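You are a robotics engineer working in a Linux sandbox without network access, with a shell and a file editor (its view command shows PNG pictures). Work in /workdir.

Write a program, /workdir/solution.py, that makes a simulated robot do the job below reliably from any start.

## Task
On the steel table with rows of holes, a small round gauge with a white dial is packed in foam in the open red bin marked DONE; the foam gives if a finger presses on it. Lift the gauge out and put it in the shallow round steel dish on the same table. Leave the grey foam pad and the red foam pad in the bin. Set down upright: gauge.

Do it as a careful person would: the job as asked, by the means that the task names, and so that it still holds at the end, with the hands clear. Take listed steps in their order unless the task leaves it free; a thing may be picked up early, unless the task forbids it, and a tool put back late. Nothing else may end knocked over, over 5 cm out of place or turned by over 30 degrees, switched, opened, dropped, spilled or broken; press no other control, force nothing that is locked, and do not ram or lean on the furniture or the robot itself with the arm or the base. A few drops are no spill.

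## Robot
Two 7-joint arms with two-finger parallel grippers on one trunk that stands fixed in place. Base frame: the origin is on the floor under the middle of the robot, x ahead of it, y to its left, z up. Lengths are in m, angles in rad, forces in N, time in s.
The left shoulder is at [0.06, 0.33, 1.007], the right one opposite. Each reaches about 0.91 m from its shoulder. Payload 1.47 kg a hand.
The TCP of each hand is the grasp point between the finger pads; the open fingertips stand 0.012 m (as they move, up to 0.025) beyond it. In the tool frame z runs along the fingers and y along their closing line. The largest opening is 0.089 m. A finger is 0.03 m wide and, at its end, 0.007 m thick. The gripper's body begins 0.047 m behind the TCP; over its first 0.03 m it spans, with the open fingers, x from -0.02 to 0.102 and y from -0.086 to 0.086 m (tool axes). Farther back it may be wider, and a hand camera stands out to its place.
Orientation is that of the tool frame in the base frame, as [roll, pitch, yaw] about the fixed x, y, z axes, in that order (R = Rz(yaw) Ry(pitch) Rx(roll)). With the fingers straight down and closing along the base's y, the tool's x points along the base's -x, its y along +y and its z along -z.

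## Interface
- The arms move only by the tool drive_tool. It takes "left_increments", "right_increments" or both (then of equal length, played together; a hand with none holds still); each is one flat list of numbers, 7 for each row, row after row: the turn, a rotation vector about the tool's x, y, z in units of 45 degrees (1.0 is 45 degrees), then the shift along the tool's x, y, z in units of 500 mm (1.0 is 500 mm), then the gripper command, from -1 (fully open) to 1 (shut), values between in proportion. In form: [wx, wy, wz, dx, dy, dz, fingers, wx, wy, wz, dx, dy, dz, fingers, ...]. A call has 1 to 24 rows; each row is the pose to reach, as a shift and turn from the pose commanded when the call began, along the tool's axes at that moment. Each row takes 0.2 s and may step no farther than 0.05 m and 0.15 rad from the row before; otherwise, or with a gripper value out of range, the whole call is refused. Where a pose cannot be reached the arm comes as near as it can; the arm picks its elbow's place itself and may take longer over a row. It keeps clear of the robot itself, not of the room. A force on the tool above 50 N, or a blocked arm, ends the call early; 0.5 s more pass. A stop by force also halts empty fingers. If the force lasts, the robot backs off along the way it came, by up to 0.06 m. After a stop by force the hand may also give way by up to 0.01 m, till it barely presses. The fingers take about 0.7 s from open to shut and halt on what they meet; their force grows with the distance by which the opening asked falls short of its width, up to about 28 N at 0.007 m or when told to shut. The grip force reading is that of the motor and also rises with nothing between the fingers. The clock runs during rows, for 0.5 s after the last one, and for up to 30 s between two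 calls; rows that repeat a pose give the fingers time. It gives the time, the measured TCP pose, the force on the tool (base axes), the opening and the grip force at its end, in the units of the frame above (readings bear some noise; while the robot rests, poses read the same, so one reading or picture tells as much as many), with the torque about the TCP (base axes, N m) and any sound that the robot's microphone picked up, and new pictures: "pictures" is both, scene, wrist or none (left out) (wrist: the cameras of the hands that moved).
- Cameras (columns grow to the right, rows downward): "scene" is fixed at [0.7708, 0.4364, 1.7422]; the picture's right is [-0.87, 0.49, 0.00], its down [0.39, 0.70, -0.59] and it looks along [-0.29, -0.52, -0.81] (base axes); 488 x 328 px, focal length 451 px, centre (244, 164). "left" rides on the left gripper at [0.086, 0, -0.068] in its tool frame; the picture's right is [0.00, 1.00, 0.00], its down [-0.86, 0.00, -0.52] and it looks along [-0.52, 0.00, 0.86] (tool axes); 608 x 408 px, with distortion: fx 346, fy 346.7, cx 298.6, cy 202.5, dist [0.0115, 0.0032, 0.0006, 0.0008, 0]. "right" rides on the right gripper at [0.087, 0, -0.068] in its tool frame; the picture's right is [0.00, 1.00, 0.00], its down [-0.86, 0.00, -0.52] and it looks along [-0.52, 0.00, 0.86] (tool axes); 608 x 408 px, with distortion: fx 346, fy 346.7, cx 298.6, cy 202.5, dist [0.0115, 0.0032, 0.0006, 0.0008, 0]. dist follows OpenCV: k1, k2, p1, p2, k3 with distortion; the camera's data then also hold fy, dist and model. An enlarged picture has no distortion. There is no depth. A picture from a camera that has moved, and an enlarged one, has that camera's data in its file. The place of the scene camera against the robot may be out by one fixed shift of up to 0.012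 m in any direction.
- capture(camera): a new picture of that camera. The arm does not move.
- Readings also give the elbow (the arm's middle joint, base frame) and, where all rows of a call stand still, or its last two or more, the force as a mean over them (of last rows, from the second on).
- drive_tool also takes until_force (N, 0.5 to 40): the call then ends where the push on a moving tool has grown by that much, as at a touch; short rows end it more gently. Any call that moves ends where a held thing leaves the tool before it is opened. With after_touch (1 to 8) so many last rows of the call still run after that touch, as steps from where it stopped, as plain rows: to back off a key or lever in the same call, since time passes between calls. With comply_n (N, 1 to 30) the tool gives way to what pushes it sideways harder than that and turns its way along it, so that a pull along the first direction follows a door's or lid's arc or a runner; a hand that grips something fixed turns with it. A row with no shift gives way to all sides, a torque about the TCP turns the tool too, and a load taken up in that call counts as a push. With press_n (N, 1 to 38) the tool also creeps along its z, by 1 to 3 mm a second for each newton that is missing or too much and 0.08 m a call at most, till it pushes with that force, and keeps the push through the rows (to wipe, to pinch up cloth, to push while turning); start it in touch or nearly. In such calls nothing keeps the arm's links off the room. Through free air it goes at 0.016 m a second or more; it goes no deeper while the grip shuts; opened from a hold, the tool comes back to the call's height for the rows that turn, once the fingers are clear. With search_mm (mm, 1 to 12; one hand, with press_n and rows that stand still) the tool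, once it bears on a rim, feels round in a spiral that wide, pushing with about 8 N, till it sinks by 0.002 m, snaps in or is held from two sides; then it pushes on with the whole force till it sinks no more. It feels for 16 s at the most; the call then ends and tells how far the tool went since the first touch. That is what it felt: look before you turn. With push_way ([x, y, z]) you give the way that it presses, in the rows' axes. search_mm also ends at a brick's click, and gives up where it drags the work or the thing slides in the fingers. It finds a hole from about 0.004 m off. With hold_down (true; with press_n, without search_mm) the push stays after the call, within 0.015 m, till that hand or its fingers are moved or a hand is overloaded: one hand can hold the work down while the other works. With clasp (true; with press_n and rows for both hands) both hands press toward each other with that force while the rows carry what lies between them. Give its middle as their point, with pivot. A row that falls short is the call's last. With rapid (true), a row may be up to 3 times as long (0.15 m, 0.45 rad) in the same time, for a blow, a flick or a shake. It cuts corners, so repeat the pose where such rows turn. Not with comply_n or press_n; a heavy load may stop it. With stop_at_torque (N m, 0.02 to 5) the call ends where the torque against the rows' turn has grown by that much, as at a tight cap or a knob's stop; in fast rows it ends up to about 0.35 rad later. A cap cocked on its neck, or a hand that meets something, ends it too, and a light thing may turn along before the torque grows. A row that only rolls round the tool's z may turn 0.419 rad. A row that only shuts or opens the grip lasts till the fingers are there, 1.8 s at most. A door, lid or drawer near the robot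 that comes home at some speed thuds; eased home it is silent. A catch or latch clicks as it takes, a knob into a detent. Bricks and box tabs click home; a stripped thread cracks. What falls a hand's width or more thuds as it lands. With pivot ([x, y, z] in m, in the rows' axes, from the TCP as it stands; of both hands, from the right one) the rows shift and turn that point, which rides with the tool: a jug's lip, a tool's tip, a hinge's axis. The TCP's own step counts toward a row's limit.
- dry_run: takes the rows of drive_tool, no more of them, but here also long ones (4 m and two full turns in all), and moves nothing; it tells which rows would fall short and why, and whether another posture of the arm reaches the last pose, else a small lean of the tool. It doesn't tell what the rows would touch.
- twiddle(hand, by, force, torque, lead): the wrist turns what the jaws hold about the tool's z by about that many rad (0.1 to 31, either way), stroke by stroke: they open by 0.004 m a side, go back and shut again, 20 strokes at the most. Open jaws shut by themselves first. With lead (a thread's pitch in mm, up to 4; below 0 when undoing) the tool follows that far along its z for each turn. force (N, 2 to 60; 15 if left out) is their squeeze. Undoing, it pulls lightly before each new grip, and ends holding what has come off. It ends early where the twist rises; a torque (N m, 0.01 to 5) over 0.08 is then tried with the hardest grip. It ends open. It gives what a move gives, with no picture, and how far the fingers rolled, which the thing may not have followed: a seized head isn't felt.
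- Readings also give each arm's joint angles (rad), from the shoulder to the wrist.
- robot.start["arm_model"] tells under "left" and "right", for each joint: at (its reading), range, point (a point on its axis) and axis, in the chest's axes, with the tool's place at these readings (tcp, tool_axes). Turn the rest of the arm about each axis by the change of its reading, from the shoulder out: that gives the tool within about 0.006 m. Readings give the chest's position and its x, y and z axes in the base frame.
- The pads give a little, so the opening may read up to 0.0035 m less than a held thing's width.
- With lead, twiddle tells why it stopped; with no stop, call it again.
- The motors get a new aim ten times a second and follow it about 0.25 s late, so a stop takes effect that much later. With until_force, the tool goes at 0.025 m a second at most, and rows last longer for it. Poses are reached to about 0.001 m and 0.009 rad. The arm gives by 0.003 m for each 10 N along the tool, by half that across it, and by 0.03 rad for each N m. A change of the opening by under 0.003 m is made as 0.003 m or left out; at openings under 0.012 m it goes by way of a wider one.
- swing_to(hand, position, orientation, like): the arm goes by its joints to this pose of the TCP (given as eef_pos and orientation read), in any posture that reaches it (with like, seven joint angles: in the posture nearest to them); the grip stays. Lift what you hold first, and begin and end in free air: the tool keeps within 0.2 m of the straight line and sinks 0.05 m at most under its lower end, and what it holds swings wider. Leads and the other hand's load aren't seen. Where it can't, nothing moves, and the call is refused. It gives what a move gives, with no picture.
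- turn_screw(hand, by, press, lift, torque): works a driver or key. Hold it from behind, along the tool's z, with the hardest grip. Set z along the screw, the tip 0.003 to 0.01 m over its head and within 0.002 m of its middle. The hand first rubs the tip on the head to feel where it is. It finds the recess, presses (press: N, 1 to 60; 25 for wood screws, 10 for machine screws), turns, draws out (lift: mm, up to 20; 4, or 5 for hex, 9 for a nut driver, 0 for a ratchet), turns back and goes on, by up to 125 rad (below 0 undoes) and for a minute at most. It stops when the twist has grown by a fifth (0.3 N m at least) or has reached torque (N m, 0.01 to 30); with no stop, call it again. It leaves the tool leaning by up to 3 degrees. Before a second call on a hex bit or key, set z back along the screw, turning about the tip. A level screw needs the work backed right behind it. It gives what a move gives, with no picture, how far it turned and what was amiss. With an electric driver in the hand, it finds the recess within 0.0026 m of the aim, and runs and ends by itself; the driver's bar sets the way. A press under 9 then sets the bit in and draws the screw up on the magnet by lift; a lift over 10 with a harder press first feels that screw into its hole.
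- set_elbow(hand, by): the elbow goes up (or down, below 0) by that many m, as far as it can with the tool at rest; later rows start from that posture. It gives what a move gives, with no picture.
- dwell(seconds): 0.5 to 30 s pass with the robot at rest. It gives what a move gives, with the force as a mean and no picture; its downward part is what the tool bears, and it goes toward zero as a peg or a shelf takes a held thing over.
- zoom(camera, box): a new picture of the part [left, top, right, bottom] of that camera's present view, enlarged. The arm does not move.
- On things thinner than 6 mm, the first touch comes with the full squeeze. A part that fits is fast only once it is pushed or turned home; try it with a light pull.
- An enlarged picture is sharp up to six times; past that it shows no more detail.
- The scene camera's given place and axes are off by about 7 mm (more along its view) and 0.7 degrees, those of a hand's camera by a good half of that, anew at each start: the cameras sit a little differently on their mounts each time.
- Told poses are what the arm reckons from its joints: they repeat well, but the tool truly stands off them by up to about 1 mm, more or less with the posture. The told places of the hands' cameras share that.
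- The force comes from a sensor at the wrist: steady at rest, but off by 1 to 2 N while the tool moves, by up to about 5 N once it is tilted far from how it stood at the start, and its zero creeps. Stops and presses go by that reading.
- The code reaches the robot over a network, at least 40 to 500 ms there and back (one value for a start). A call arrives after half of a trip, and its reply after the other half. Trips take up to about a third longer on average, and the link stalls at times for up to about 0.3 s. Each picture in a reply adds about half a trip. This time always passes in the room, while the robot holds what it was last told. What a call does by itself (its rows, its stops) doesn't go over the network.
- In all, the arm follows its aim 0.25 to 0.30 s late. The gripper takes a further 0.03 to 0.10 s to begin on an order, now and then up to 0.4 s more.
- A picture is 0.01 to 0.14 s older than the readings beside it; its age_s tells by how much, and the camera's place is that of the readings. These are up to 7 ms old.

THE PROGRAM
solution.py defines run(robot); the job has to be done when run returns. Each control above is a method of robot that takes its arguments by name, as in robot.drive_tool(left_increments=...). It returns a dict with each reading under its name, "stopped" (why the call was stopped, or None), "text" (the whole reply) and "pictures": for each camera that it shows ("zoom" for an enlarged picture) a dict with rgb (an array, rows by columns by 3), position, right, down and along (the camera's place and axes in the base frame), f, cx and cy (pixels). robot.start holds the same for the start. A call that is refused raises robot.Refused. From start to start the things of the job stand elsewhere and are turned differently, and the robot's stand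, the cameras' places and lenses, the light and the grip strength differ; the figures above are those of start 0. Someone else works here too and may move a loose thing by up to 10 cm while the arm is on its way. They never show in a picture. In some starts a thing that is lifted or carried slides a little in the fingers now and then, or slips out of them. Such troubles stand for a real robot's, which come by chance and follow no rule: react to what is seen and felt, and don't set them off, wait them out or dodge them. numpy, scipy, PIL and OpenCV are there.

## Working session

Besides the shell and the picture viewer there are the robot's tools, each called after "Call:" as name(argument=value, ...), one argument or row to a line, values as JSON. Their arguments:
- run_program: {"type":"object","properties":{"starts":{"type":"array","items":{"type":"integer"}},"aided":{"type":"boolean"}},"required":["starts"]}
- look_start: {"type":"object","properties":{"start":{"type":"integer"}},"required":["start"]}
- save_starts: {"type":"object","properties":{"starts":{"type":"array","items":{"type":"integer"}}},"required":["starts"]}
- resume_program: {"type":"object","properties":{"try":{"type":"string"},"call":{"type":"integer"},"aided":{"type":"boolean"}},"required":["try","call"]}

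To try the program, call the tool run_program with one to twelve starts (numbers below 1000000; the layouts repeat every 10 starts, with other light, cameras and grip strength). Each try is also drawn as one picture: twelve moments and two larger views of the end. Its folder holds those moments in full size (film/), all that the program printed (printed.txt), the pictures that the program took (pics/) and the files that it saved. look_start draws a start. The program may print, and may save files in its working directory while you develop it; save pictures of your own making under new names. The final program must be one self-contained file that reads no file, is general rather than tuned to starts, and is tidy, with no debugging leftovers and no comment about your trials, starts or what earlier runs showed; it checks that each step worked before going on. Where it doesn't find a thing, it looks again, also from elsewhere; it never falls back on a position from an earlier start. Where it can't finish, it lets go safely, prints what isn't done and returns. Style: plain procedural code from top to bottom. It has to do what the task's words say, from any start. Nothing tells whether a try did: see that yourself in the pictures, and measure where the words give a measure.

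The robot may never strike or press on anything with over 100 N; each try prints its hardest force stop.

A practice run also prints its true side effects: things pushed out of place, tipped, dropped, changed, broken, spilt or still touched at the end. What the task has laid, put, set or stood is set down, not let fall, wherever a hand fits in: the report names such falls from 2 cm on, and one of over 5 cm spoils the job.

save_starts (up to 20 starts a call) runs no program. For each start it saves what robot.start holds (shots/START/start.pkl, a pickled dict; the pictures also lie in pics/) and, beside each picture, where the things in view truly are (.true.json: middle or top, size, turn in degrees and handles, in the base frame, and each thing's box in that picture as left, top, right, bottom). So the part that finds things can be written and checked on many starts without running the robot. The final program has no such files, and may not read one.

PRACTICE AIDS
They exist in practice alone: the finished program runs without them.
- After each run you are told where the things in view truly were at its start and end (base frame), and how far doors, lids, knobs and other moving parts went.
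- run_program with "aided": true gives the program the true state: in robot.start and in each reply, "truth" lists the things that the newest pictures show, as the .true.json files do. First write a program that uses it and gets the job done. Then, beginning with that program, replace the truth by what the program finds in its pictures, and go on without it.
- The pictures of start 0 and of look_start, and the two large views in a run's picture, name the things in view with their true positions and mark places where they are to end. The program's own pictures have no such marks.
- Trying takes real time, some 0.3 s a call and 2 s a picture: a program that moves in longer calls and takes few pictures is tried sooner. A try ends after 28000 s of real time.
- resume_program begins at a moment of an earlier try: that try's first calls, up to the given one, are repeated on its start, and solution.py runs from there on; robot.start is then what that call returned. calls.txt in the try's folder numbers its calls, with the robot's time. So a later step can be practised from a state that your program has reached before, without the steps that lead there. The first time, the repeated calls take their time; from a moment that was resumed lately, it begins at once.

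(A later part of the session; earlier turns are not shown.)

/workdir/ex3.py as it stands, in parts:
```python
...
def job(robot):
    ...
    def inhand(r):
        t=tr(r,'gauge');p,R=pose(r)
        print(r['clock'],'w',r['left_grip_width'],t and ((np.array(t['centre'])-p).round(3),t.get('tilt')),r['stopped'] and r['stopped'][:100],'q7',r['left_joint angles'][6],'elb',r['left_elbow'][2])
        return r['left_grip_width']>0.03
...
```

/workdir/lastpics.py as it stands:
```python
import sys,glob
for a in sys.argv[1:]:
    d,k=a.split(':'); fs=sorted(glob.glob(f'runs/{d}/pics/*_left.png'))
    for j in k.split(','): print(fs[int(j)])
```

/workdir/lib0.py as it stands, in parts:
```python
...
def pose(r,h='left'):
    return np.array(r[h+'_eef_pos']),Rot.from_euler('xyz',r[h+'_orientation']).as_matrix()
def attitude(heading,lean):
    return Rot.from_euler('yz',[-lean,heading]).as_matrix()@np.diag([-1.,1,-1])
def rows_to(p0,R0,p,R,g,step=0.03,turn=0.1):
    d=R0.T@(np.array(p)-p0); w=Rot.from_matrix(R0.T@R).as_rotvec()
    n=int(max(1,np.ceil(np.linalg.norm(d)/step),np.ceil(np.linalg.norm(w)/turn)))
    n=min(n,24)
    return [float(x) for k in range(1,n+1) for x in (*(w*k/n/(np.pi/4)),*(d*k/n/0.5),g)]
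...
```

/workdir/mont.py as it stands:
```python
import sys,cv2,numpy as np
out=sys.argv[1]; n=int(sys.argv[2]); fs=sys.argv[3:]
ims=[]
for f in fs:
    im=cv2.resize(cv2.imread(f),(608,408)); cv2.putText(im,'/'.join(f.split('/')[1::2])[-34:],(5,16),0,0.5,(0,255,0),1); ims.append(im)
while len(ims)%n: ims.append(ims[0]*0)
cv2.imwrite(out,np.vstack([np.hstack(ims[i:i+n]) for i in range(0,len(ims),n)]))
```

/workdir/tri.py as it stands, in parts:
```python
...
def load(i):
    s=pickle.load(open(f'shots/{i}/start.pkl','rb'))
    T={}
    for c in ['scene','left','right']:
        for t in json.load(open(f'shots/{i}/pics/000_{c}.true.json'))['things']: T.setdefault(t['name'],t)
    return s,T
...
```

Call:
run_program(
  starts=[1,2,4,9,8],
  aided=true,
)

```text
start 1: the program ran to its end; ended at 15 s after 6 calls; force stops 0; side effects: engine gauge is still touched; picture: runs/007_start1/film.png
truly, at the start (base frame, m): screw-in compression gauge middle [0.424, 0.142, 0.933], turned -45.0 degrees; magnetic parts dish middle [0.687, 0.143, 0.914], turned -131.0 degrees; foam applicator middle [0.461, 0.178, 0.922]; scouring pad middle [0.387, 0.105, 0.915]; finished parts bin middle [0.424, 0.142, 0.937], turned -45.0 degrees; red valve spring retainer middle [0.58, 0.34, 0.955], slid to -0.0 (shut 0.0, open 0.016); valve spring middle [0.58, 0.34, 0.917], turned -45.0 degrees
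truly, at the end (base frame, m): screw-in compression gauge middle [0.424, 0.142, 1.031], turned -45.0 degrees; magnetic parts dish middle [0.687, 0.143, 0.914], turned -131.0 degrees; foam applicator middle [0.461, 0.178, 0.922]; scouring pad middle [0.387, 0.105, 0.915]; finished parts bin middle [0.424, 0.142, 0.937], turned -45.0 degrees; red valve spring retainer middle [0.58, 0.34, 0.955], slid to -0.0 (shut 0.0, open 0.016); valve spring middle [0.58, 0.34, 0.917], turned -45.0 degrees
truly, parts that move: red valve spring retainer slides from 0 (shut) to 16 (open) mm: -0 at the start, -0 to -0 on the way, -0 at the end
8.5 z 0.9524 w 0.0437 27.9 [-0.3, -0.1, -0.1] (array([ 0.   ,  0.001, -0.019]), 0) None
11.2 z 1.0524 w 0.0437 27.8 [0.0, 0.0, -1.5] (array([ 0.   ,  0.   , -0.019]), 0) None
13.1 z 1.0528 w 0.0437 27.9 [-0.1, 0.3, -1.2] (array([ 0.001,  0.   , -0.02 ]), 0) None
14.9 z 1.0509 w 0.0437 27.8 [0.1, 0.5, -1.4] (array([ 0.001,  0.001, -0.02 ]), 0) None

start 2: the program ran to its end; ended at 15 s after 6 calls; force stops 0; side effects: engine gauge is still touched; picture: runs/007_start2/film.png
truly, at the start (base frame, m): screw-in compression gauge middle [0.46, 0.106, 0.933], turned -45.0 degrees; magnetic parts dish middle [0.725, 0.106, 0.914], turned -95.0 degrees; foam applicator middle [0.496, 0.143, 0.922]; scouring pad middle [0.423, 0.07, 0.915]; finished parts bin middle [0.46, 0.106, 0.937], turned -45.0 degrees; red valve spring retainer middle [0.615, 0.304, 0.955], slid to -0.0 (shut 0.0, open 0.016); valve spring middle [0.615, 0.304, 0.917], turned -45.0 degrees
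truly, at the end (base frame, m): screw-in compression gauge middle [0.46, 0.106, 1.008], turned -40.0 degrees; magnetic parts dish middle [0.725, 0.106, 0.914], turned -95.0 degrees; foam applicator middle [0.496, 0.143, 0.922]; scouring pad middle [0.423, 0.07, 0.915]; finished parts bin middle [0.46, 0.106, 0.937], turned -45.0 degrees; red valve spring retainer middle [0.615, 0.304, 0.955], slid to -0.0 (shut 0.0, open 0.016); valve spring middle [0.615, 0.304, 0.917], turned -45.0 degrees
truly, parts that move: red valve spring retainer slides from 0 (shut) to 16 (open) mm: -0 at the start, -0 to -0 on the way, -0 at the end
8.7 z 0.9512 w 0.0437 28.1 [0.0, 0.1, -0.2] (array([ 0.   ,  0.   , -0.018]), 0) None
11.6 z 1.0525 w 0.0439 27.9 [0.0, -0.1, -1.7] (array([ 0.   ,  0.   , -0.044]), 0) None
13.5 z 1.0523 w 0.0439 28.4 [0.0, -0.1, -1.4] (array([ 0.   ,  0.001, -0.043]), 1) None
15.4 z 1.0522 w 0.0437 28.1 [0.0, 0.1, -1.6] (array([ 0.001,  0.001, -0.044]), 0) None

start 4: the program ran to its end; ended at 10 s after 4 calls; force stops 0; side effects: none; picture: runs/007_start4/film.png
truly, at the start (base frame, m): screw-in compression gauge middle [0.46, 0.106, 0.933], turned -45.0 degrees; magnetic parts dish middle [0.681, 0.054, 0.914], turned -8.0 degrees; foam applicator middle [0.496, 0.143, 0.922]; scouring pad middle [0.423, 0.069, 0.915]; finished parts bin middle [0.46, 0.106, 0.937], turned -45.0 degrees; plush toy middle [0.595, -0.297, 1.315], turned -20.0 degrees; red valve spring retainer middle [0.615, 0.304, 0.955], slid to -0.0 (shut 0.0, open 0.016); valve spring middle [0.615, 0.304, 0.917], turned -45.0 degrees
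truly, at the end (base frame, m): screw-in compression gauge middle [0.459, 0.107, 0.933], turned -44.0 degrees; magnetic parts dish middle [0.681, 0.054, 0.914], turned -8.0 degrees; foam applicator middle [0.496, 0.143, 0.922]; scouring pad middle [0.423, 0.069, 0.915]; finished parts bin middle [0.46, 0.106, 0.937], turned -45.0 degrees; red valve spring retainer middle [0.615, 0.304, 0.955], slid to -0.0 (shut 0.0, open 0.016); valve spring middle [0.615, 0.304, 0.917], turned -45.0 degrees; plush toy middle [0.595, -0.297, 1.315], turned -20.0 degrees
truly, parts that move: red valve spring retainer slides from 0 (shut) to 16 (open) mm: -0 at the start, -0 to -0 on the way, -0 at the end
8.5 z 0.9523 w 0.0437 27.4 [-0.2, -0.2, 0.2] (array([-0.   ,  0.   , -0.019]), 0) None
10.2 z 1.0087 w 0.0 19.3 [0.1, -0.2, 0.2] (array([-0.001,  0.001, -0.076]), 0) stopped in row 6 (left hand): the held thing left the tool;

start 9: the program ran to its end; ended at 16 s after 6 calls; force stops 0; side effects: engine gauge is still touched; picture: runs/007_start9/film.png
truly, at the start (base frame, m): screw-in compression gauge middle [0.46, 0.106, 0.933], turned -45.0 degrees; magnetic parts dish middle [0.698, 0.2, 0.914], turned 120.0 degrees; foam applicator middle [0.496, 0.143, 0.922]; scouring pad middle [0.423, 0.069, 0.915]; finished parts bin middle [0.46, 0.106, 0.937], turned -45.0 degrees; red valve spring retainer middle [0.615, 0.304, 0.955], slid to -0.0 (shut 0.0, open 0.016); plush toy middle [0.595, -0.297, 1.315], turned -20.0 degrees; valve spring middle [0.615, 0.304, 0.917], turned -45.0 degrees
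truly, at the end (base frame, m): screw-in compression gauge middle [0.46, 0.107, 1.034], turned -45.0 degrees; magnetic parts dish middle [0.698, 0.2, 0.914], turned 120.0 degrees; foam applicator middle [0.496, 0.143, 0.922]; scouring pad middle [0.423, 0.069, 0.915]; finished parts bin middle [0.46, 0.106, 0.937], turned -45.0 degrees; red valve spring retainer middle [0.615, 0.304, 0.955], slid to -0.0 (shut 0.0, open 0.016); valve spring middle [0.615, 0.304, 0.917], turned -45.0 degrees; plush toy middle [0.595, -0.297, 1.315], turned -20.0 degrees
truly, parts that move: red valve spring retainer slides from 0 (shut) to 16 (open) mm: -0 at the start, -0 to -0 on the way, -0 at the end
8.9 z 0.9515 w 0.0435 28.5 [0.0, -0.1, 0.4] (array([ 0.001,  0.001, -0.018]), 0) None
12.2 z 1.0528 w 0.0435 27.6 [0.2, 0.3, -1.3] (array([ 0.   , -0.   , -0.019]), 1) None
14.2 z 1.0511 w 0.0435 27.3 [-0.2, -0.3, -1.3] (array([ 0.   ,  0.001, -0.019]), 0) None
16.3 z 1.0527 w 0.0435 28.2 [0.3, 0.1, -1.4] (array([ 0.001, -0.   , -0.019]), 0) None

start 8: the program ran to its end; ended at 17 s after 6 calls; force stops 0; side effects: engine gauge is still touched; picture: runs/007_start8/film.png
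truly, at the start (base frame, m): screw-in compression gauge middle [0.46, 0.177, 0.933], turned -45.0 degrees; magnetic parts dish middle [0.679, 0.176, 0.914], turned -124.0 degrees; foam applicator middle [0.496, 0.214, 0.922]; scouring pad middle [0.423, 0.14, 0.915]; finished parts bin middle [0.46, 0.177, 0.937], turned -45.0 degrees
truly, at the end (base frame, m): screw-in compression gauge middle [0.459, 0.177, 1.032], turned -45.0 degrees; magnetic parts dish middle [0.679, 0.176, 0.914], turned -124.0 degrees; foam applicator middle [0.496, 0.214, 0.922]; scouring pad middle [0.423, 0.14, 0.915]; finished parts bin middle [0.46, 0.177, 0.937], turned -45.0 degrees; red valve spring retainer middle [0.615, 0.375, 0.955], slid to -0.0 (shut 0.0, open 0.016); valve spring middle [0.615, 0.375, 0.917], turned -45.0 degrees
truly, parts that move: red valve spring retainer slides from 0 (shut) to 16 (open) mm: -0 at the start, -0 to -0 on the way, -0 at the end
9.6 z 0.9526 w 0.0435 28.1 [0.0, 0.3, -0.1] (array([ 0.  ,  0.  , -0.02]), 0) None
12.5 z 1.0513 w 0.0435 28.1 [-0.1, 0.2, -1.6] (array([-0.   ,  0.   , -0.019]), 1) None
14.7 z 1.0532 w 0.0435 27.2 [-0.3, 0.2, -1.4] (array([ 0.   ,  0.   , -0.019]), 0) None
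16.9 z 1.0515 w 0.0435 27.1 [-0.1, 0.1, -1.3] (array([-0.001,  0.   , -0.02 ]), 1) None
```

```bash
cd /workdir; sed -i "s/r\['stopped'\]\[:100\],'q7',r\['left_joint angles'\]\[6\],'elb',r\['left_elbow'\]\[2\]/r['stopped'][:20]/; /print(tr(r,'gauge'))/d" ex3.py; cat lib0.py ex3.py > solution.py
```

```text
(no output)
```

Call:
run_program(
  starts=[1,8,9,0,5],
  aided=true,
)

```text
start 1: the program ran to its end; ended at 26 s after 10 calls; force stops 0; side effects: none; picture: runs/008_start1/film.png
truly, at the start (base frame, m): screw-in compression gauge middle [0.424, 0.142, 0.933], turned -45.0 degrees; magnetic parts dish middle [0.687, 0.143, 0.914], turned -131.0 degrees; foam applicator middle [0.461, 0.178, 0.922]; scouring pad middle [0.387, 0.105, 0.915]; finished parts bin middle [0.424, 0.142, 0.937], turned -45.0 degrees; red valve spring retainer middle [0.58, 0.34, 0.955], slid to -0.0 (shut 0.0, open 0.016); valve spring middle [0.58, 0.34, 0.917], turned -45.0 degrees
truly, at the end (base frame, m): screw-in compression gauge middle [0.687, 0.143, 0.957], turned -22.0 degrees; magnetic parts dish middle [0.687, 0.143, 0.914], turned -131.0 degrees; foam applicator middle [0.462, 0.179, 0.922]; scouring pad middle [0.387, 0.105, 0.915]; red valve spring retainer middle [0.58, 0.34, 0.955], slid to -0.0 (shut 0.0, open 0.016); valve spring middle [0.58, 0.34, 0.917], turned -45.0 degrees; finished parts bin middle [0.424, 0.142, 0.937], turned -45.0 degrees
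truly, parts that move: red valve spring retainer slides from 0 (shut) to 16 (open) mm: -0 at the start, -0 to -0 on the way, -0 at the end
grip 0.0437 27.8 [-1.0, 1.6, 5.0] [ 0.0003 -0.0006  0.0008] -2.852
11.5 w 0.0437 (array([ 0.   ,  0.   , -0.023]), 1) None
14.4 w 0.0437 (array([ 0.001,  0.   , -0.023]), 1) None
18.7 w 0.0437 (array([ 0.   ,  0.001, -0.022]), 0) None
21.8 w 0.0437 (array([ 0.001,  0.001, -0.023]), 0) stopped in row 12 (l

start 8: the program ran to its end; ended at 28 s after 10 calls; force stops 0; side effects: none; picture: runs/008_start8/film.png
truly, at the start (base frame, m): screw-in compression gauge middle [0.46, 0.177, 0.933], turned -45.0 degrees; magnetic parts dish middle [0.679, 0.176, 0.914], turned -124.0 degrees; foam applicator middle [0.496, 0.214, 0.922]; scouring pad middle [0.423, 0.14, 0.915]; finished parts bin middle [0.46, 0.177, 0.937], turned -45.0 degrees
truly, at the end (base frame, m): screw-in compression gauge middle [0.679, 0.175, 0.957], turned -19.0 degrees; magnetic parts dish middle [0.679, 0.176, 0.914], turned -124.0 degrees; foam applicator middle [0.497, 0.215, 0.922]; scouring pad middle [0.423, 0.14, 0.915]; red valve spring retainer middle [0.615, 0.375, 0.955], slid to -0.0 (shut 0.0, open 0.016); finished parts bin middle [0.46, 0.177, 0.937], turned -45.0 degrees; valve spring middle [0.615, 0.375, 0.917], turned -45.0 degrees
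truly, parts that move: red valve spring retainer slides from 0 (shut) to 16 (open) mm: -0 at the start, -0 to -0 on the way, -0 at the end
grip 0.0435 27.7 [-0.7, 1.4, 4.3] [0.0006 0.0001 0.0008] -2.882
13.0 w 0.0435 (array([ 0.   , -0.   , -0.023]), 1) None
15.5 w 0.0435 (array([ 0.   , -0.001, -0.023]), 1) None
20.1 w 0.0435 (array([-0.   , -0.   , -0.022]), 1) None
23.4 w 0.0435 (array([ 0.   , -0.   , -0.023]), 1) stopped in row 12 (l

start 9: the program ran to its end; ended at 28 s after 10 calls; force stops 0; side effects: none; picture: runs/008_start9/film.png
truly, at the start (base frame, m): screw-in compression gauge middle [0.46, 0.106, 0.933], turned -45.0 degrees; magnetic parts dish middle [0.698, 0.2, 0.914], turned 120.0 degrees; foam applicator middle [0.496, 0.143, 0.922]; scouring pad middle [0.423, 0.069, 0.915]; finished parts bin middle [0.46, 0.106, 0.937], turned -45.0 degrees; red valve spring retainer middle [0.615, 0.304, 0.955], slid to -0.0 (shut 0.0, open 0.016); plush toy middle [0.595, -0.297, 1.315], turned -20.0 degrees; valve spring middle [0.615, 0.304, 0.917], turned -45.0 degrees
truly, at the end (base frame, m): screw-in compression gauge middle [0.698, 0.2, 0.957], turned -22.0 degrees; magnetic parts dish middle [0.698, 0.2, 0.914], turned 120.0 degrees; foam applicator middle [0.497, 0.144, 0.922]; scouring pad middle [0.423, 0.069, 0.915]; red valve spring retainer middle [0.615, 0.304, 0.955], slid to -0.0 (shut 0.0, open 0.016); valve spring middle [0.615, 0.304, 0.917], turned -45.0 degrees; finished parts bin middle [0.46, 0.106, 0.937], turned -45.0 degrees; plush toy middle [0.595, -0.297, 1.315], turned -20.0 degrees
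truly, parts that move: red valve spring retainer slides from 0 (shut) to 16 (open) mm: -0 at the start, -0 to -0 on the way, -0 at the end
grip 0.0435 27.7 [0.3, -0.4, 2.9] [-0.0002 -0.0003  0.0007] -2.899
12.3 w 0.0432 (array([-0.   ,  0.   , -0.023]), 0) None
15.8 w 0.0432 (array([-0.001,  0.001, -0.023]), 0) None
20.3 w 0.0429 (array([-0.   , -0.   , -0.027]), 0) None
23.3 w 0.0429 (array([-0.   ,  0.   , -0.027]), 0) stopped in row 11 (l

start 0: the program ran to its end; ended at 26 s after 10 calls; force stops 0; side effects: none; picture: runs/008_start0/film.png
truly, at the start (base frame, m): screw-in compression gauge middle [0.53, 0.106, 0.933], turned -45.0 degrees; magnetic parts dish middle [0.744, 0.04, 0.914], turned -113.0 degrees; foam applicator middle [0.567, 0.143, 0.922]; scouring pad middle [0.494, 0.07, 0.915]; finished parts bin middle [0.53, 0.106, 0.937], turned -45.0 degrees
truly, at the end (base frame, m): screw-in compression gauge middle [0.744, 0.04, 0.957], turned -28.0 degrees; magnetic parts dish middle [0.744, 0.04, 0.914], turned -113.0 degrees; foam applicator middle [0.568, 0.144, 0.922]; scouring pad middle [0.494, 0.07, 0.915]; finished parts bin middle [0.53, 0.106, 0.937], turned -45.0 degrees; red valve spring retainer middle [0.686, 0.304, 0.955], slid to -0.0 (shut 0.0, open 0.016); valve spring middle [0.686, 0.304, 0.917], turned -45.0 degrees
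truly, parts that move: red valve spring retainer slides from 0 (shut) to 16 (open) mm: -0 at the start, -0 to -0 on the way, -0 at the end
grip 0.0437 28.1 [-0.3, -0.3, 3.6] [0.0005 0.     0.0014] -2.859
12.2 w 0.0437 (array([-0.   ,  0.001, -0.023]), 1) None
14.5 w 0.0437 (array([ 0.   ,  0.001, -0.024]), 0) None
18.9 w 0.0437 (array([-0.   ,  0.001, -0.023]), 1) None
22.0 w 0.0437 (array([-0.   ,  0.   , -0.023]), 0) stopped in row 13 (l

start 5: the program ran to its end; ended at 29 s after 10 calls; force stops 0; side effects: none; picture: runs/008_start5/film.png
truly, at the start (base frame, m): screw-in compression gauge middle [0.424, 0.142, 0.933], turned -45.0 degrees; magnetic parts dish middle [0.52, 0.021, 0.914], turned 125.0 degrees; foam applicator middle [0.461, 0.178, 0.922]; scouring pad middle [0.387, 0.105, 0.915]; finished parts bin middle [0.424, 0.142, 0.937], turned -45.0 degrees; red valve spring retainer middle [0.58, 0.34, 0.955], slid to -0.0 (shut 0.0, open 0.016); valve spring middle [0.58, 0.34, 0.917], turned -45.0 degrees
truly, at the end (base frame, m): screw-in compression gauge middle [0.52, 0.02, 0.957], turned -39.0 degrees; magnetic parts dish middle [0.52, 0.021, 0.914], turned 125.0 degrees; foam applicator middle [0.462, 0.18, 0.922]; scouring pad middle [0.387, 0.105, 0.915]; finished parts bin middle [0.424, 0.142, 0.937], turned -45.0 degrees; valve spring middle [0.58, 0.34, 0.917], turned -45.0 degrees
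truly, parts that move: red valve spring retainer slides from 0 (shut) to 16 (open) mm: -0 at the start, -0 to -0 on the way, -0 at the end
grip 0.0436 28.0 [-0.6, 0.7, 4.1] [0.0004 0.0004 0.0015] -2.909
13.3 w 0.0436 (array([ 0.   , -0.   , -0.024]), 0) None
15.5 w 0.0436 (array([ 0.001, -0.001, -0.023]), 0) None
20.4 w 0.0436 (array([ 0.   , -0.001, -0.024]), 0) None
23.8 w 0.0436 (array([ 0.   , -0.001, -0.023]), 0) stopped in row 11 (l
```

```bash
cd /workdir; cat > ex5.py <<'E'
LOG=[]
def go(robot,r,p,R,g,step=0.03,**kw):
    p0,R0=pose(r)
    r=robot.drive_tool(left_increments=rows_to(p0,R0,p,R,g,step),**kw)
    LOG.append(r)
    return r
def tr(r,n):
    for t in r['truth']:
        if n in t['name']: return t
def run(robot):
    try: job(robot)
    finally: pickle.dump([robot.start]+LOG,open('log.pkl','wb'))
def job(robot):
    r=robot.start
    rng=np.random.default_rng(int(r['left_eef_pos'][2]*1e4))
    g=np.array(tr(r,'gauge')['centre']); d=np.array(tr(r,'dish')['centre']); b=g.copy()
    lean=np.radians(22)
    for it in range(3):
        hd=np.radians(-38) if it==0 else np.arctan2(g[1]-0.33,g[0]-0.06)
        R=attitude(hd,lean)
        for k in range(3):
            tcp=g+[0,0,0.017]
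            r=go(robot,r,tcp-0.09*R[:,2],R,-0.45,pictures='wrist')
            g1=np.array(tr(r,'gauge')['centre'])
            if np.linalg.norm(g1-g)<0.002: break
            print('gauge moved',g,g1); g=g1
        r=go(robot,r,tcp+[0,0,0.035],R,-0.45,step=0.02)
        r=go(robot,r,tcp,R,-0.45,step=0.01,until_force=10)
        r=go(robot,r,tcp,R,1)
        if it==0: print('grip',r['left_grip_width'],r['left_contact_force'],(pose(r)[0]-tcp).round(4))
        r=go(robot,r,tcp*[1,1,0]+[0,0,1.045],R,1,step=0.015,pictures='wrist')
        s=rng.uniform(0.1,0.85)
        if r['left_grip_width']>0.03:
            q=(b+(d-b)*s)*[1,1,0]+[0,0,1.045]
            r=go(robot,r,q,attitude(np.radians(-25),lean),1,step=0.02,pictures='wrist')
        else: s=-1
        if r['left_grip_width']<0.03: print('slip')
        q,R=pose(r)
        r=go(robot,r,q,R,-1)
        r=robot.dwell(seconds=1)
        hd=np.radians(-12); R=attitude(hd,0.1); f=np.array([np.cos(hd),np.sin(hd),0]); l=np.cross([0,0,1],f)
        back=0.06+max(0,(q-d)@f+0.1)*0.5
        for side in (0.06,-0.06):
            r=go(robot,r,q*[1,1,0]-back*f+side*l+[0,0,1.09],R,-1,pictures='wrist' if side>0 else 'both')
        t=tr(r,'gauge'); print(round(s,2),q,t and {k:v for k,v in t.items() if k!='name'})
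        if not t or t['tilt']>5 or np.linalg.norm(np.array(t['centre'])-d)<0.08: break
        g=np.array(t['centre'])
        if 0.02<np.linalg.norm((g-b)[:2])<0.12: break
E
cat lib0.py ex5.py > solution.py
```

```text
(no output)
```

Call:
run_program(
  starts=[20,21,22,23,24,25,26,27,28,29,30,31],
  aided=true,
)

```text
start 20: the program ran to its end; ended at 20 s after 10 calls; force stops 0; side effects: engine gauge tipped; engine gauge was dropped, not set down; screw-in compression gauge was let fall 8 cm into its place; picture: runs/009_start20/film.png
truly, at the start (base frame, m): screw-in compression gauge middle [0.53, 0.106, 0.933], turned -45.0 degrees; magnetic parts dish middle [0.744, 0.04, 0.914], turned -113.0 degrees; foam applicator middle [0.567, 0.143, 0.922]; scouring pad middle [0.494, 0.07, 0.915]; finished parts bin middle [0.53, 0.106, 0.937], turned -45.0 degrees; red valve spring retainer middle [0.686, 0.304, 0.955], slid to -0.0 (shut 0.0, open 0.016)
truly, at the end (base frame, m): screw-in compression gauge middle [0.62, 0.088, 0.918], turned -109.0 degrees; magnetic parts dish middle [0.744, 0.04, 0.914], turned -113.0 degrees; foam applicator middle [0.563, 0.148, 0.922]; scouring pad middle [0.491, 0.072, 0.915]; finished parts bin middle [0.526, 0.111, 0.937], turned -43.0 degrees; red valve spring retainer middle [0.686, 0.304, 0.955], slid to -0.0 (shut 0.0, open 0.016); valve spring middle [0.686, 0.304, 0.917], turned -45.0 degrees
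truly, parts that move: red valve spring retainer slides from 0 (shut) to 16 (open) mm: -0 at the start, -0 to -0 on the way, -0 at the end
grip 0.0432 [-0.7, 1.1, 7.7] [ 0.0006 -0.0002  0.0024]
0.28 [0.5895 0.0873 1.0457] {'centre': [0.62, 0.088, 0.918], 'size': [0.044, 0.044, 0.058], 'yaw': -109.0, 'tilt': 78, 'foot_top_z': [0.882, 0.954]}

start 21: the program ran to its end; ended at 20 s after 9 calls; force stops 0; side effects: engine gauge tipped; picture: runs/009_start21/film.png
truly, at the start (base frame, m): screw-in compression gauge middle [0.424, 0.142, 0.933], turned -45.0 degrees; magnetic parts dish middle [0.687, 0.143, 0.914], turned -131.0 degrees; foam applicator middle [0.461, 0.178, 0.922]; scouring pad middle [0.387, 0.105, 0.915]; finished parts bin middle [0.424, 0.142, 0.937], turned -45.0 degrees; red valve spring retainer middle [0.58, 0.34, 0.955], slid to -0.0 (shut 0.0, open 0.016); valve spring middle [0.58, 0.34, 0.917], turned -45.0 degrees
truly, at the end (base frame, m): screw-in compression gauge middle [0.419, 0.112, 0.933], turned -36.0 degrees; magnetic parts dish middle [0.687, 0.143, 0.914], turned -131.0 degrees; foam applicator middle [0.462, 0.179, 0.922]; scouring pad middle [0.388, 0.103, 0.916]; finished parts bin middle [0.424, 0.14, 0.937], turned -45.0 degrees; red valve spring retainer middle [0.58, 0.34, 0.955], slid to -0.0 (shut 0.0, open 0.016); valve spring middle [0.58, 0.34, 0.917], turned -45.0 degrees
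truly, parts that move: red valve spring retainer slides from 0 (shut) to 16 (open) mm: -0 at the start, -0 to -0 on the way, -0 at the end
grip 0.0432 [-2.1, 0.8, 8.1] [ 0.0006 -0.0002  0.003 ]
slip
-1 [0.4236 0.1432 1.0314] {'centre': [0.419, 0.112, 0.933], 'size': [0.044, 0.044, 0.058], 'yaw': -36.0, 'tilt': 52, 'foot_top_z': [0.891, 0.975]}

start 22: the program ran to its end; ended at 17 s after 10 calls; force stops 0; side effects: engine gauge tipped; engine gauge was dropped, not set down; screw-in compression gauge was let fall 8 cm into its place; picture: runs/009_start22/film.png
truly, at the start (base frame, m): screw-in compression gauge middle [0.46, 0.106, 0.933], turned -45.0 degrees; magnetic parts dish middle [0.725, 0.106, 0.914], turned -95.0 degrees; foam applicator middle [0.496, 0.143, 0.922]; scouring pad middle [0.423, 0.07, 0.915]; finished parts bin middle [0.46, 0.106, 0.937], turned -45.0 degrees; red valve spring retainer middle [0.615, 0.304, 0.955], slid to -0.0 (shut 0.0, open 0.016); valve spring middle [0.615, 0.304, 0.917], turned -45.0 degrees
truly, at the end (base frame, m): screw-in compression gauge middle [0.519, 0.052, 0.918], turned 45.0 degrees; magnetic parts dish middle [0.725, 0.106, 0.914], turned -95.0 degrees; foam applicator middle [0.495, 0.146, 0.922]; scouring pad middle [0.421, 0.071, 0.915]; finished parts bin middle [0.456, 0.109, 0.937], turned -44.0 degrees; red valve spring retainer middle [0.615, 0.304, 0.955], slid to -0.0 (shut 0.0, open 0.016); valve spring middle [0.615, 0.304, 0.917], turned -45.0 degrees
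truly, parts that move: red valve spring retainer slides from 0 (shut) to 16 (open) mm: -0 at the start, -0 to -0 on the way, -0 at the end
grip 0.0431 [-0.6, -1.0, 6.9] [ 0.0002 -0.0002  0.0024]
0.3 [0.5388 0.106  1.0455] {'centre': [0.519, 0.052, 0.918], 'size': [0.044, 0.044, 0.058], 'yaw': 45.0, 'tilt': 78, 'foot_top_z': [0.882, 0.954]}

start 23: the program ran to its end; ended at 17 s after 10 calls; force stops 0; side effects: engine gauge tipped; engine gauge was dropped, not set down; picture: runs/009_start23/film.png
truly, at the start (base frame, m): screw-in compression gauge middle [0.495, 0.071, 0.933], turned -45.0 degrees; magnetic parts dish middle [0.712, 0.005, 0.914], turned -88.0 degrees; foam applicator middle [0.532, 0.107, 0.922]; scouring pad middle [0.458, 0.034, 0.915]; finished parts bin middle [0.495, 0.071, 0.937], turned -45.0 degrees; red valve spring retainer middle [0.651, 0.269, 0.955], slid to -0.0 (shut 0.0, open 0.016); valve spring middle [0.651, 0.269, 0.917], turned -45.0 degrees
truly, at the end (base frame, m): screw-in compression gauge middle [0.563, -0.137, 0.918], turned -16.0 degrees; magnetic parts dish middle [0.718, 0.005, 0.914], turned -86.0 degrees; foam applicator middle [0.532, 0.109, 0.922]; scouring pad middle [0.458, 0.035, 0.915]; finished parts bin middle [0.495, 0.071, 0.937], turned -45.0 degrees; red valve spring retainer middle [0.651, 0.269, 0.955], slid to -0.0 (shut 0.0, open 0.016); valve spring middle [0.651, 0.269, 0.917], turned -45.0 degrees
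truly, parts that move: red valve spring retainer slides from 0 (shut) to 16 (open) mm: -0 at the start, -0 to -0 on the way, -0 at the end
grip 0.0431 [-0.1, -0.4, 6.4] [ 0.0002 -0.0005  0.0014]
0.41 [0.585  0.0436 1.0451] {'centre': [0.563, -0.137, 0.918], 'size': [0.044, 0.044, 0.058], 'yaw': -16.0, 'tilt': 78, 'foot_top_z': [0.882, 0.954]}

start 24: the program ran to its end; ended at 18 s after 10 calls; force stops 0; side effects: engine gauge tipped; engine gauge was dropped, not set down; screw-in compression gauge was let fall 9 cm into its place; picture: runs/009_start24/film.png
truly, at the start (base frame, m): screw-in compression gauge middle [0.46, 0.106, 0.933], turned -45.0 degrees; magnetic parts dish middle [0.681, 0.055, 0.914], turned -8.0 degrees; foam applicator middle [0.496, 0.143, 0.922]; scouring pad middle [0.423, 0.07, 0.915]; finished parts bin middle [0.46, 0.106, 0.937], turned -45.0 degrees; red valve spring retainer middle [0.615, 0.304, 0.955], slid to -0.0 (shut 0.0, open 0.016); valve spring middle [0.615, 0.304, 0.917], turned -45.0 degrees
truly, at the end (base frame, m): screw-in compression gauge middle [0.574, 0.12, 0.918], turned -70.0 degrees; magnetic parts dish middle [0.691, 0.051, 0.914], turned -12.0 degrees; foam applicator middle [0.496, 0.145, 0.922]; scouring pad middle [0.423, 0.069, 0.915]; finished parts bin middle [0.458, 0.107, 0.937], turned -44.0 degrees; red valve spring retainer middle [0.615, 0.304, 0.955], slid to -0.0 (shut 0.0, open 0.016); valve spring middle [0.615, 0.304, 0.917], turned -45.0 degrees
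truly, parts that move: red valve spring retainer slides from 0 (shut) to 16 (open) mm: -0 at the start, -0 to -0 on the way, -0 at the end
grip 0.0432 [-0.2, 0.5, 7.0] [0.0007 0.0002 0.0027]
0.42 [0.5533 0.0843 1.0456] {'centre': [0.574, 0.12, 0.918], 'size': [0.044, 0.044, 0.058], 'yaw': -70.0, 'tilt': 78, 'foot_top_z': [0.882, 0.954]}

start 25: the program ran to its end; ended at 16 s after 10 calls; force stops 0; side effects: engine gauge tipped; engine gauge was dropped, not set down; picture: runs/009_start25/film.png
truly, at the start (base frame, m): screw-in compression gauge middle [0.424, 0.141, 0.933], turned -45.0 degrees; magnetic parts dish middle [0.52, 0.021, 0.914], turned 125.0 degrees; foam applicator middle [0.461, 0.178, 0.922]; scouring pad middle [0.387, 0.105, 0.915]; finished parts bin middle [0.424, 0.141, 0.937], turned -45.0 degrees; red valve spring retainer middle [0.58, 0.339, 0.955], slid to -0.0 (shut 0.0, open 0.016); valve spring middle [0.58, 0.339, 0.917], turned -45.0 degrees
truly, at the end (base frame, m): screw-in compression gauge middle [0.671, 0.191, 0.918], turned -139.0 degrees; magnetic parts dish middle [0.518, 0.025, 0.914], turned 124.0 degrees; foam applicator middle [0.462, 0.179, 0.922]; scouring pad middle [0.388, 0.106, 0.915]; finished parts bin middle [0.424, 0.141, 0.937], turned -45.0 degrees
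truly, parts that move: red valve spring retainer slides from 0 (shut) to 16 (open) mm: -0 at the start, -0 to -0 on the way, -0 at the end
grip 0.0432 [-2.0, -0.9, 8.8] [ 0.     -0.0004  0.0028]
0.65 [0.4867 0.0624 1.0446] {'centre': [0.671, 0.191, 0.918], 'size': [0.044, 0.044, 0.058], 'yaw': -139.0, 'tilt': 78, 'foot_top_z': [0.882, 0.954]}

start 26: the program ran to its end; ended at 19 s after 10 calls; force stops 0; side effects: engine gauge tipped; engine gauge was dropped, not set down; screw-in compression gauge was let fall 6 cm into its place; picture: runs/009_start26/film.png
truly, at the start (base frame, m): screw-in compression gauge middle [0.495, 0.071, 0.933], turned -45.0 degrees; magnetic parts dish middle [0.733, 0.029, 0.914], turned 26.0 degrees; foam applicator middle [0.532, 0.108, 0.922]; scouring pad middle [0.458, 0.034, 0.915]; finished parts bin middle [0.495, 0.071, 0.937], turned -45.0 degrees; red valve spring retainer middle [0.65, 0.269, 0.955], slid to -0.0 (shut 0.0, open 0.016); plush toy middle [0.63, -0.332, 1.315], turned -20.0 degrees; valve spring middle [0.65, 0.269, 0.917], turned -45.0 degrees
truly, at the end (base frame, m): screw-in compression gauge middle [0.608, -0.015, 0.929], turned 104.0 degrees; magnetic parts dish middle [0.733, 0.029, 0.914], turned 26.0 degrees; foam applicator middle [0.53, 0.111, 0.922]; scouring pad middle [0.457, 0.035, 0.915]; finished parts bin middle [0.493, 0.073, 0.937], turned -44.0 degrees; red valve spring retainer middle [0.65, 0.269, 0.955], slid to -0.0 (shut 0.0, open 0.016); valve spring middle [0.65, 0.269, 0.917], turned -45.0 degrees; plush toy middle [0.63, -0.332, 1.315], turned -20.0 degrees
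truly, parts that move: red valve spring retainer slides from 0 (shut) to 16 (open) mm: -0 at the start, -0 to -0 on the way, -0 at the end
grip 0.0433 [-1.4, -0.9, 7.9] [ 0.0007 -0.001   0.0024]
0.26 [0.5573 0.0596 1.0452] {'centre': [0.608, -0.015, 0.929], 'size': [0.044, 0.044, 0.058], 'yaw': 104.0, 'tilt': 180, 'foot_top_z': [0.9, 0.958]}

start 27: the program ran to its end; ended at 19 s after 10 calls; force stops 0; side effects: engine gauge tipped; engine gauge was dropped, not set down; screw-in compression gauge was let fall 11 cm into its place; picture: runs/009_start27/film.png
truly, at the start (base frame, m): screw-in compression gauge middle [0.495, 0.142, 0.933], turned -45.0 degrees; magnetic parts dish middle [0.707, 0.058, 0.914], turned 158.0 degrees; foam applicator middle [0.532, 0.178, 0.922]; scouring pad middle [0.458, 0.105, 0.915]; finished parts bin middle [0.495, 0.142, 0.937], turned -45.0 degrees
truly, at the end (base frame, m): screw-in compression gauge middle [0.598, 0.163, 0.919], turned 155.0 degrees; magnetic parts dish middle [0.715, 0.053, 0.914], turned 150.0 degrees; foam applicator middle [0.531, 0.181, 0.922]; scouring pad middle [0.458, 0.106, 0.915]; finished parts bin middle [0.493, 0.143, 0.937], turned -44.0 degrees; red valve spring retainer middle [0.65, 0.34, 0.955], slid to -0.0 (shut 0.0, open 0.016); valve spring middle [0.65, 0.34, 0.917], turned -45.0 degrees
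truly, parts that move: red valve spring retainer slides from 0 (shut) to 16 (open) mm: -0 at the start, -0 to -0 on the way, -0 at the end
grip 0.043 [-2.3, 1.4, 8.6] [-0.0003 -0.0006  0.0023]
0.41 [0.5816 0.1072 1.0445] {'centre': [0.598, 0.163, 0.919], 'size': [0.044, 0.044, 0.058], 'yaw': 155.0, 'tilt': 80, 'foot_top_z': [0.884, 0.954]}

start 28: the program ran to its end; ended at 16 s after 9 calls; force stops 0; side effects: engine gauge tipped; engine gauge was dropped, not set down; screw-in compression gauge was let fall 6 cm into its place; picture: runs/009_start28/film.png
truly, at the start (base frame, m): screw-in compression gauge middle [0.46, 0.177, 0.933], turned -45.0 degrees; magnetic parts dish middle [0.679, 0.176, 0.914], turned -124.0 degrees; foam applicator middle [0.496, 0.214, 0.922]; scouring pad middle [0.423, 0.14, 0.915]; finished parts bin middle [0.46, 0.177, 0.937], turned -45.0 degrees; red valve spring retainer middle [0.615, 0.375, 0.955], slid to -0.0 (shut 0.0, open 0.016)
truly, at the end (base frame, m): screw-in compression gauge middle [0.465, 0.157, 0.93], turned -29.0 degrees; magnetic parts dish middle [0.679, 0.176, 0.914], turned -124.0 degrees; foam applicator middle [0.498, 0.213, 0.922]; scouring pad middle [0.426, 0.139, 0.919]; finished parts bin middle [0.462, 0.174, 0.937], turned -44.0 degrees; red valve spring retainer middle [0.615, 0.375, 0.955], slid to -0.0 (shut 0.0, open 0.016); valve spring middle [0.615, 0.375, 0.917], turned -45.0 degrees
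truly, parts that move: red valve spring retainer slides from 0 (shut) to 16 (open) mm: -0 at the start, -0 to -0 on the way, -0 at the end
grip 0.0432 [-2.2, 0.8, 7.6] [ 0.0013 -0.0001  0.0028]
slip
-1 [0.4602 0.1772 1.0407] {'centre': [0.465, 0.157, 0.93], 'size': [0.044, 0.044, 0.058], 'yaw': -29.0, 'tilt': 62, 'foot_top_z': [0.893, 0.967]}

start 29: the program ran to its end; ended at 19 s after 10 calls; force stops 0; side effects: engine gauge tipped; engine gauge was dropped, not set down; screw-in compression gauge was let fall 10 cm into its place; picture: runs/009_start29/film.png
truly, at the start (base frame, m): screw-in compression gauge middle [0.46, 0.106, 0.933], turned -45.0 degrees; magnetic parts dish middle [0.698, 0.2, 0.914], turned 120.0 degrees; foam applicator middle [0.496, 0.143, 0.922]; scouring pad middle [0.423, 0.07, 0.915]; finished parts bin middle [0.46, 0.106, 0.937], turned -45.0 degrees; plush toy middle [0.595, -0.296, 1.315], turned -20.0 degrees; red valve spring retainer middle [0.615, 0.304, 0.955], slid to -0.0 (shut 0.0, open 0.016); valve spring middle [0.615, 0.304, 0.917], turned -45.0 degrees
truly, at the end (base frame, m): screw-in compression gauge middle [0.571, 0.143, 0.918], turned 29.0 degrees; magnetic parts dish middle [0.697, 0.209, 0.914], turned 139.0 degrees; foam applicator middle [0.496, 0.145, 0.922]; scouring pad middle [0.423, 0.07, 0.915]; finished parts bin middle [0.459, 0.107, 0.937], turned -44.0 degrees; red valve spring retainer middle [0.615, 0.304, 0.955], slid to -0.0 (shut 0.0, open 0.016); valve spring middle [0.615, 0.304, 0.917], turned -45.0 degrees; plush toy middle [0.595, -0.296, 1.315], turned -20.0 degrees
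truly, parts that move: red valve spring retainer slides from 0 (shut) to 16 (open) mm: -0 at the start, -0 to -0 on the way, -0 at the end
grip 0.0432 [-0.3, -1.9, 7.2] [ 0.0005 -0.0006  0.0021]
0.76 [0.6409 0.1768 1.0443] {'centre': [0.571, 0.143, 0.918], 'size': [0.044, 0.044, 0.058], 'yaw': 29.0, 'tilt': 78, 'foot_top_z': [0.882, 0.954]}

start 30: the program ran to its end; ended at 19 s after 10 calls; force stops 0; side effects: engine gauge tipped; dish was pushed out of place; engine gauge was dropped, not set down; screw-in compression gauge was let fall 9 cm into its place; picture: runs/009_start30/film.png
truly, at the start (base frame, m): screw-in compression gauge middle [0.53, 0.106, 0.933], turned -45.0 degrees; magnetic parts dish middle [0.744, 0.04, 0.914], turned -113.0 degrees; foam applicator middle [0.567, 0.143, 0.922]; scouring pad middle [0.494, 0.07, 0.915]; finished parts bin middle [0.53, 0.106, 0.937], turned -45.0 degrees; red valve spring retainer middle [0.686, 0.304, 0.955], slid to -0.0 (shut 0.0, open 0.016); valve spring middle [0.686, 0.304, 0.917], turned -45.0 degrees
truly, at the end (base frame, m): screw-in compression gauge middle [0.678, 0.133, 0.918], turned -35.0 degrees; magnetic parts dish middle [0.768, 0.06, 0.914], turned -40.0 degrees; foam applicator middle [0.568, 0.144, 0.922]; scouring pad middle [0.494, 0.071, 0.915]; finished parts bin middle [0.53, 0.106, 0.937], turned -45.0 degrees; red valve spring retainer middle [0.686, 0.304, 0.955], slid to -0.0 (shut 0.0, open 0.016); valve spring middle [0.686, 0.304, 0.917], turned -45.0 degrees
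truly, parts that move: red valve spring retainer slides from 0 (shut) to 16 (open) mm: -0 at the start, -0 to -0 on the way, -0 at the end
grip 0.0432 [-0.5, 0.8, 7.6] [0.0004 0.0004 0.0021]
0.68 [0.6769 0.0614 1.0445] {'centre': [0.678, 0.133, 0.918], 'size': [0.044, 0.044, 0.058], 'yaw': -35.0, 'tilt': 77, 'foot_top_z': [0.89, 0.946]}

start 31: the program ran to its end; ended at 20 s after 10 calls; force stops 0; side effects: engine gauge tipped; engine gauge was dropped, not set down; picture: runs/009_start31/film.png
truly, at the start (base frame, m): screw-in compression gauge middle [0.424, 0.142, 0.933], turned -45.0 degrees; magnetic parts dish middle [0.687, 0.143, 0.914], turned -131.0 degrees; foam applicator middle [0.461, 0.178, 0.922]; scouring pad middle [0.387, 0.105, 0.915]; finished parts bin middle [0.424, 0.142, 0.937], turned -45.0 degrees; red valve spring retainer middle [0.58, 0.34, 0.955], slid to -0.0 (shut 0.0, open 0.016); valve spring middle [0.58, 0.34, 0.917], turned -45.0 degrees
truly, at the end (base frame, m): screw-in compression gauge middle [0.486, 0.304, 0.919], turned 99.0 degrees; magnetic parts dish middle [0.681, 0.143, 0.914], turned -131.0 degrees; foam applicator middle [0.461, 0.179, 0.922]; scouring pad middle [0.387, 0.106, 0.915]; finished parts bin middle [0.423, 0.141, 0.937], turned -45.0 degrees; red valve spring retainer middle [0.58, 0.34, 0.955], slid to -0.0 (shut 0.0, open 0.016); valve spring middle [0.58, 0.34, 0.917], turned -45.0 degrees
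truly, parts that move: red valve spring retainer slides from 0 (shut) to 16 (open) mm: -0 at the start, -0 to -0 on the way, -0 at the end
grip 0.0437 [0.1, 0.8, 8.0] [0.0009 0.0005 0.0019]
0.69 [0.6062 0.1416 1.0448] {'centre': [0.486, 0.304, 0.919], 'size': [0.044, 0.044, 0.058], 'yaw': 99.0, 'tilt': 80, 'foot_top_z': [0.884, 0.954]}
```

```bash
cd /workdir; python3 mont.py m.png 3 $(python3 lastpics.py 009_start20:-1 009_start21:-1 009_start22:-1 009_start24:-1 009_start26:-1 009_start27:-1 009_start28:-1 009_start28:-2 009_start30:-1); python3 - <<'E'
import cv2
im=cv2.imread('/workdir/m.png'); cv2.imwrite('/workdir/m.png',cv2.resize(im,None,fx=0.85,fy=0.85,interpolation=cv2.INTER_AREA))
E
```

```text
(no output)
```

View /workdir/m.png

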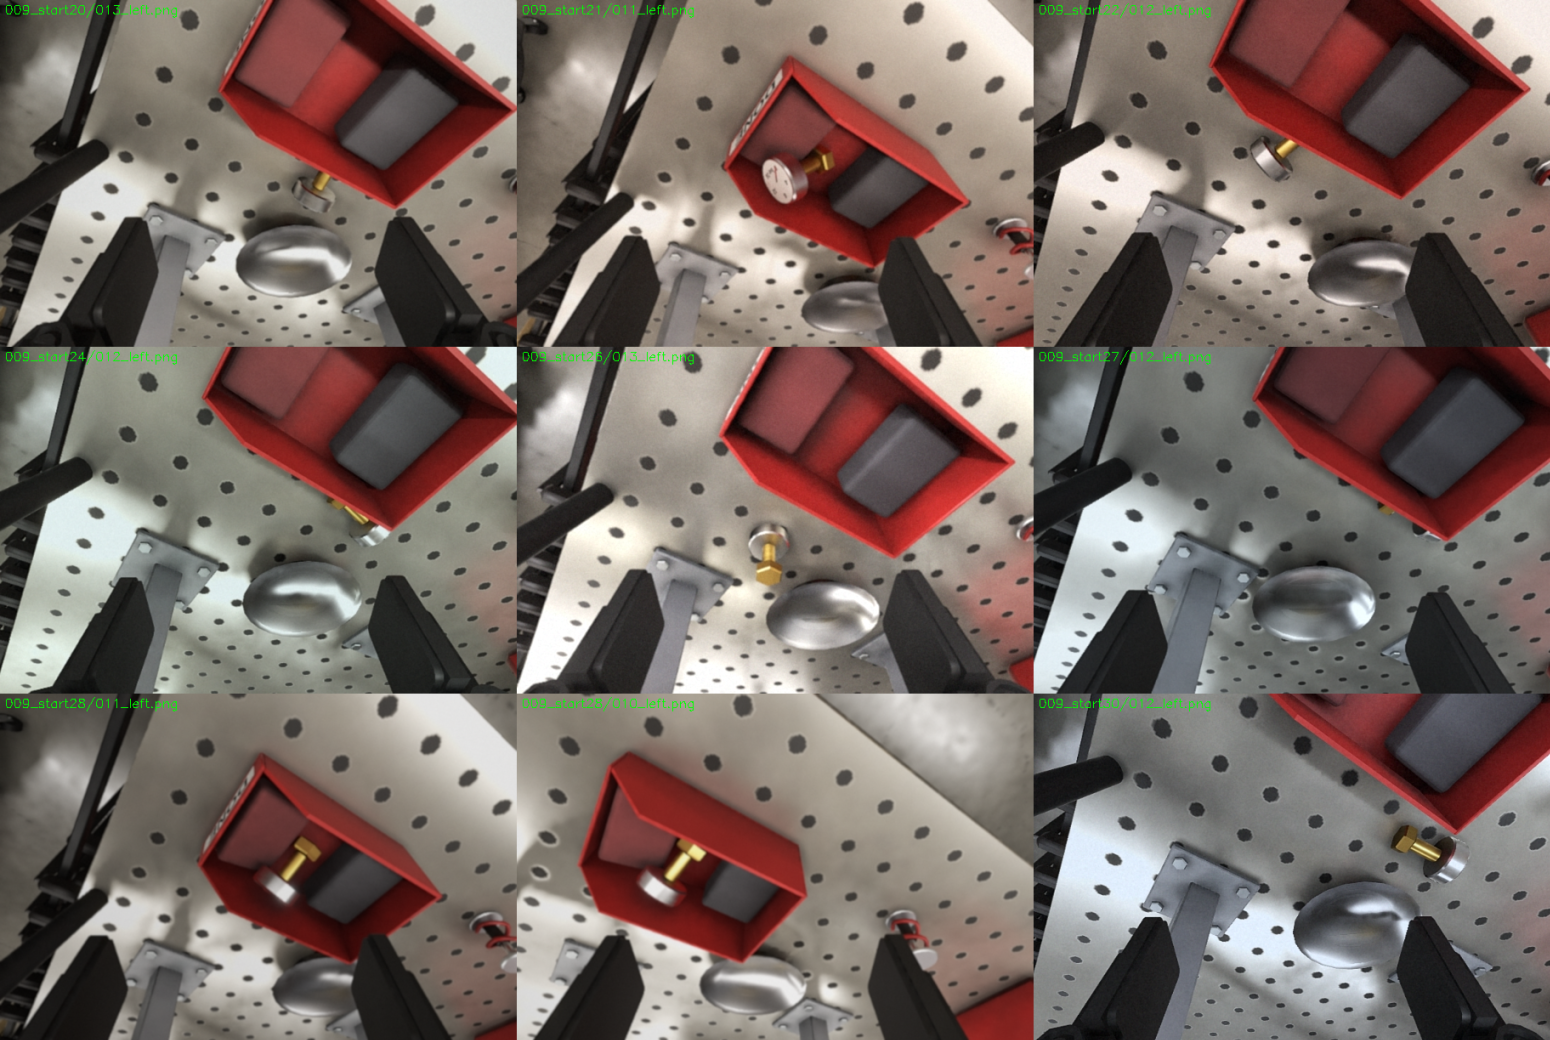

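```bash
cd /workdir; cat > dev.py <<'E'
import pickle,glob,json,numpy as np,cv2
from scipy.spatial.transform import Rotation as Rot
def logs(pat):
    for f in sorted(glob.glob(f'runs/{pat}/log.pkl')):
        yield f.split('/')[1],pickle.load(open(f,'rb'))
def tr(r,n):
    for t in r.get('truth') or []:
        if n in t['name']: return t
def start(i):
    s=pickle.load(open(f'shots/{i}/start.pkl','rb')); T={}
    for c in ['scene','left','right']:
        for t in json.load(open(f'shots/{i}/pics/000_{c}.true.json'))['things']: T.setdefault(t['name'],t)
    s['truth']=list(T.values()); return s
def proj(pic,P):
    d=np.asarray(P)-pic['position']; z=d@pic['along']
    return np.stack([pic['cx']+pic['f']*(d@pic['right'])/z,pic['cy']+pic['f']*(d@pic['down'])/z],-1)
def sheet(ims,n,name='m.png',scale=1):
    ims=list(ims)
    while len(ims)%n: ims.append(ims[0]*0)
    im=np.vstack([np.hstack(ims[i:i+n]) for i in range(0,len(ims),n)])[...,::-1]
    cv2.imwrite(name,cv2.resize(im,None,fx=scale,fy=scale,interpolation=cv2.INTER_AREA))
E
cat > geo.py <<'E'
from dev import *
import json
def pic(f):
    d=json.load(open(f+'.json')); d={k:(np.array(v) if isinstance(v,list) else v) for k,v in d.items()}; d['rgb']=cv2.imread(f+'.png')[...,::-1].copy(); return d
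out=[]
for f,foot,box in (('runs/003_start2/pics/015_left',(0.7138,0.1182,0.928),(170,150,430,408)),('runs/003_start2/pics/017_left',(0.713,0.118,0.928),(200,110,400,308))):
    p=pic(f); s=700/(box[2]-box[0])
    im=cv2.resize(p['rgb'][box[1]:box[3],box[0]:box[2]],(700,695),interpolation=cv2.INTER_CUBIC)
    t=np.linspace(0,2*np.pi,50)
    for h,r in ((0,0.015),(0.011,0.015),(0.04,0.0215),(0.055,0.022),(0.058,0.02)):
        P=np.array(foot)+np.c_[r*np.cos(t),r*np.sin(t),h+0*t]
        q=(proj(p,P)-box[:2])*s
        for u,v in q: cv2.circle(im,(int(u),int(v)),1,(0,255,0),-1)
    out.append(im)
sheet(out,2)
E
python3 geo.py
```

```text
(no output)
```

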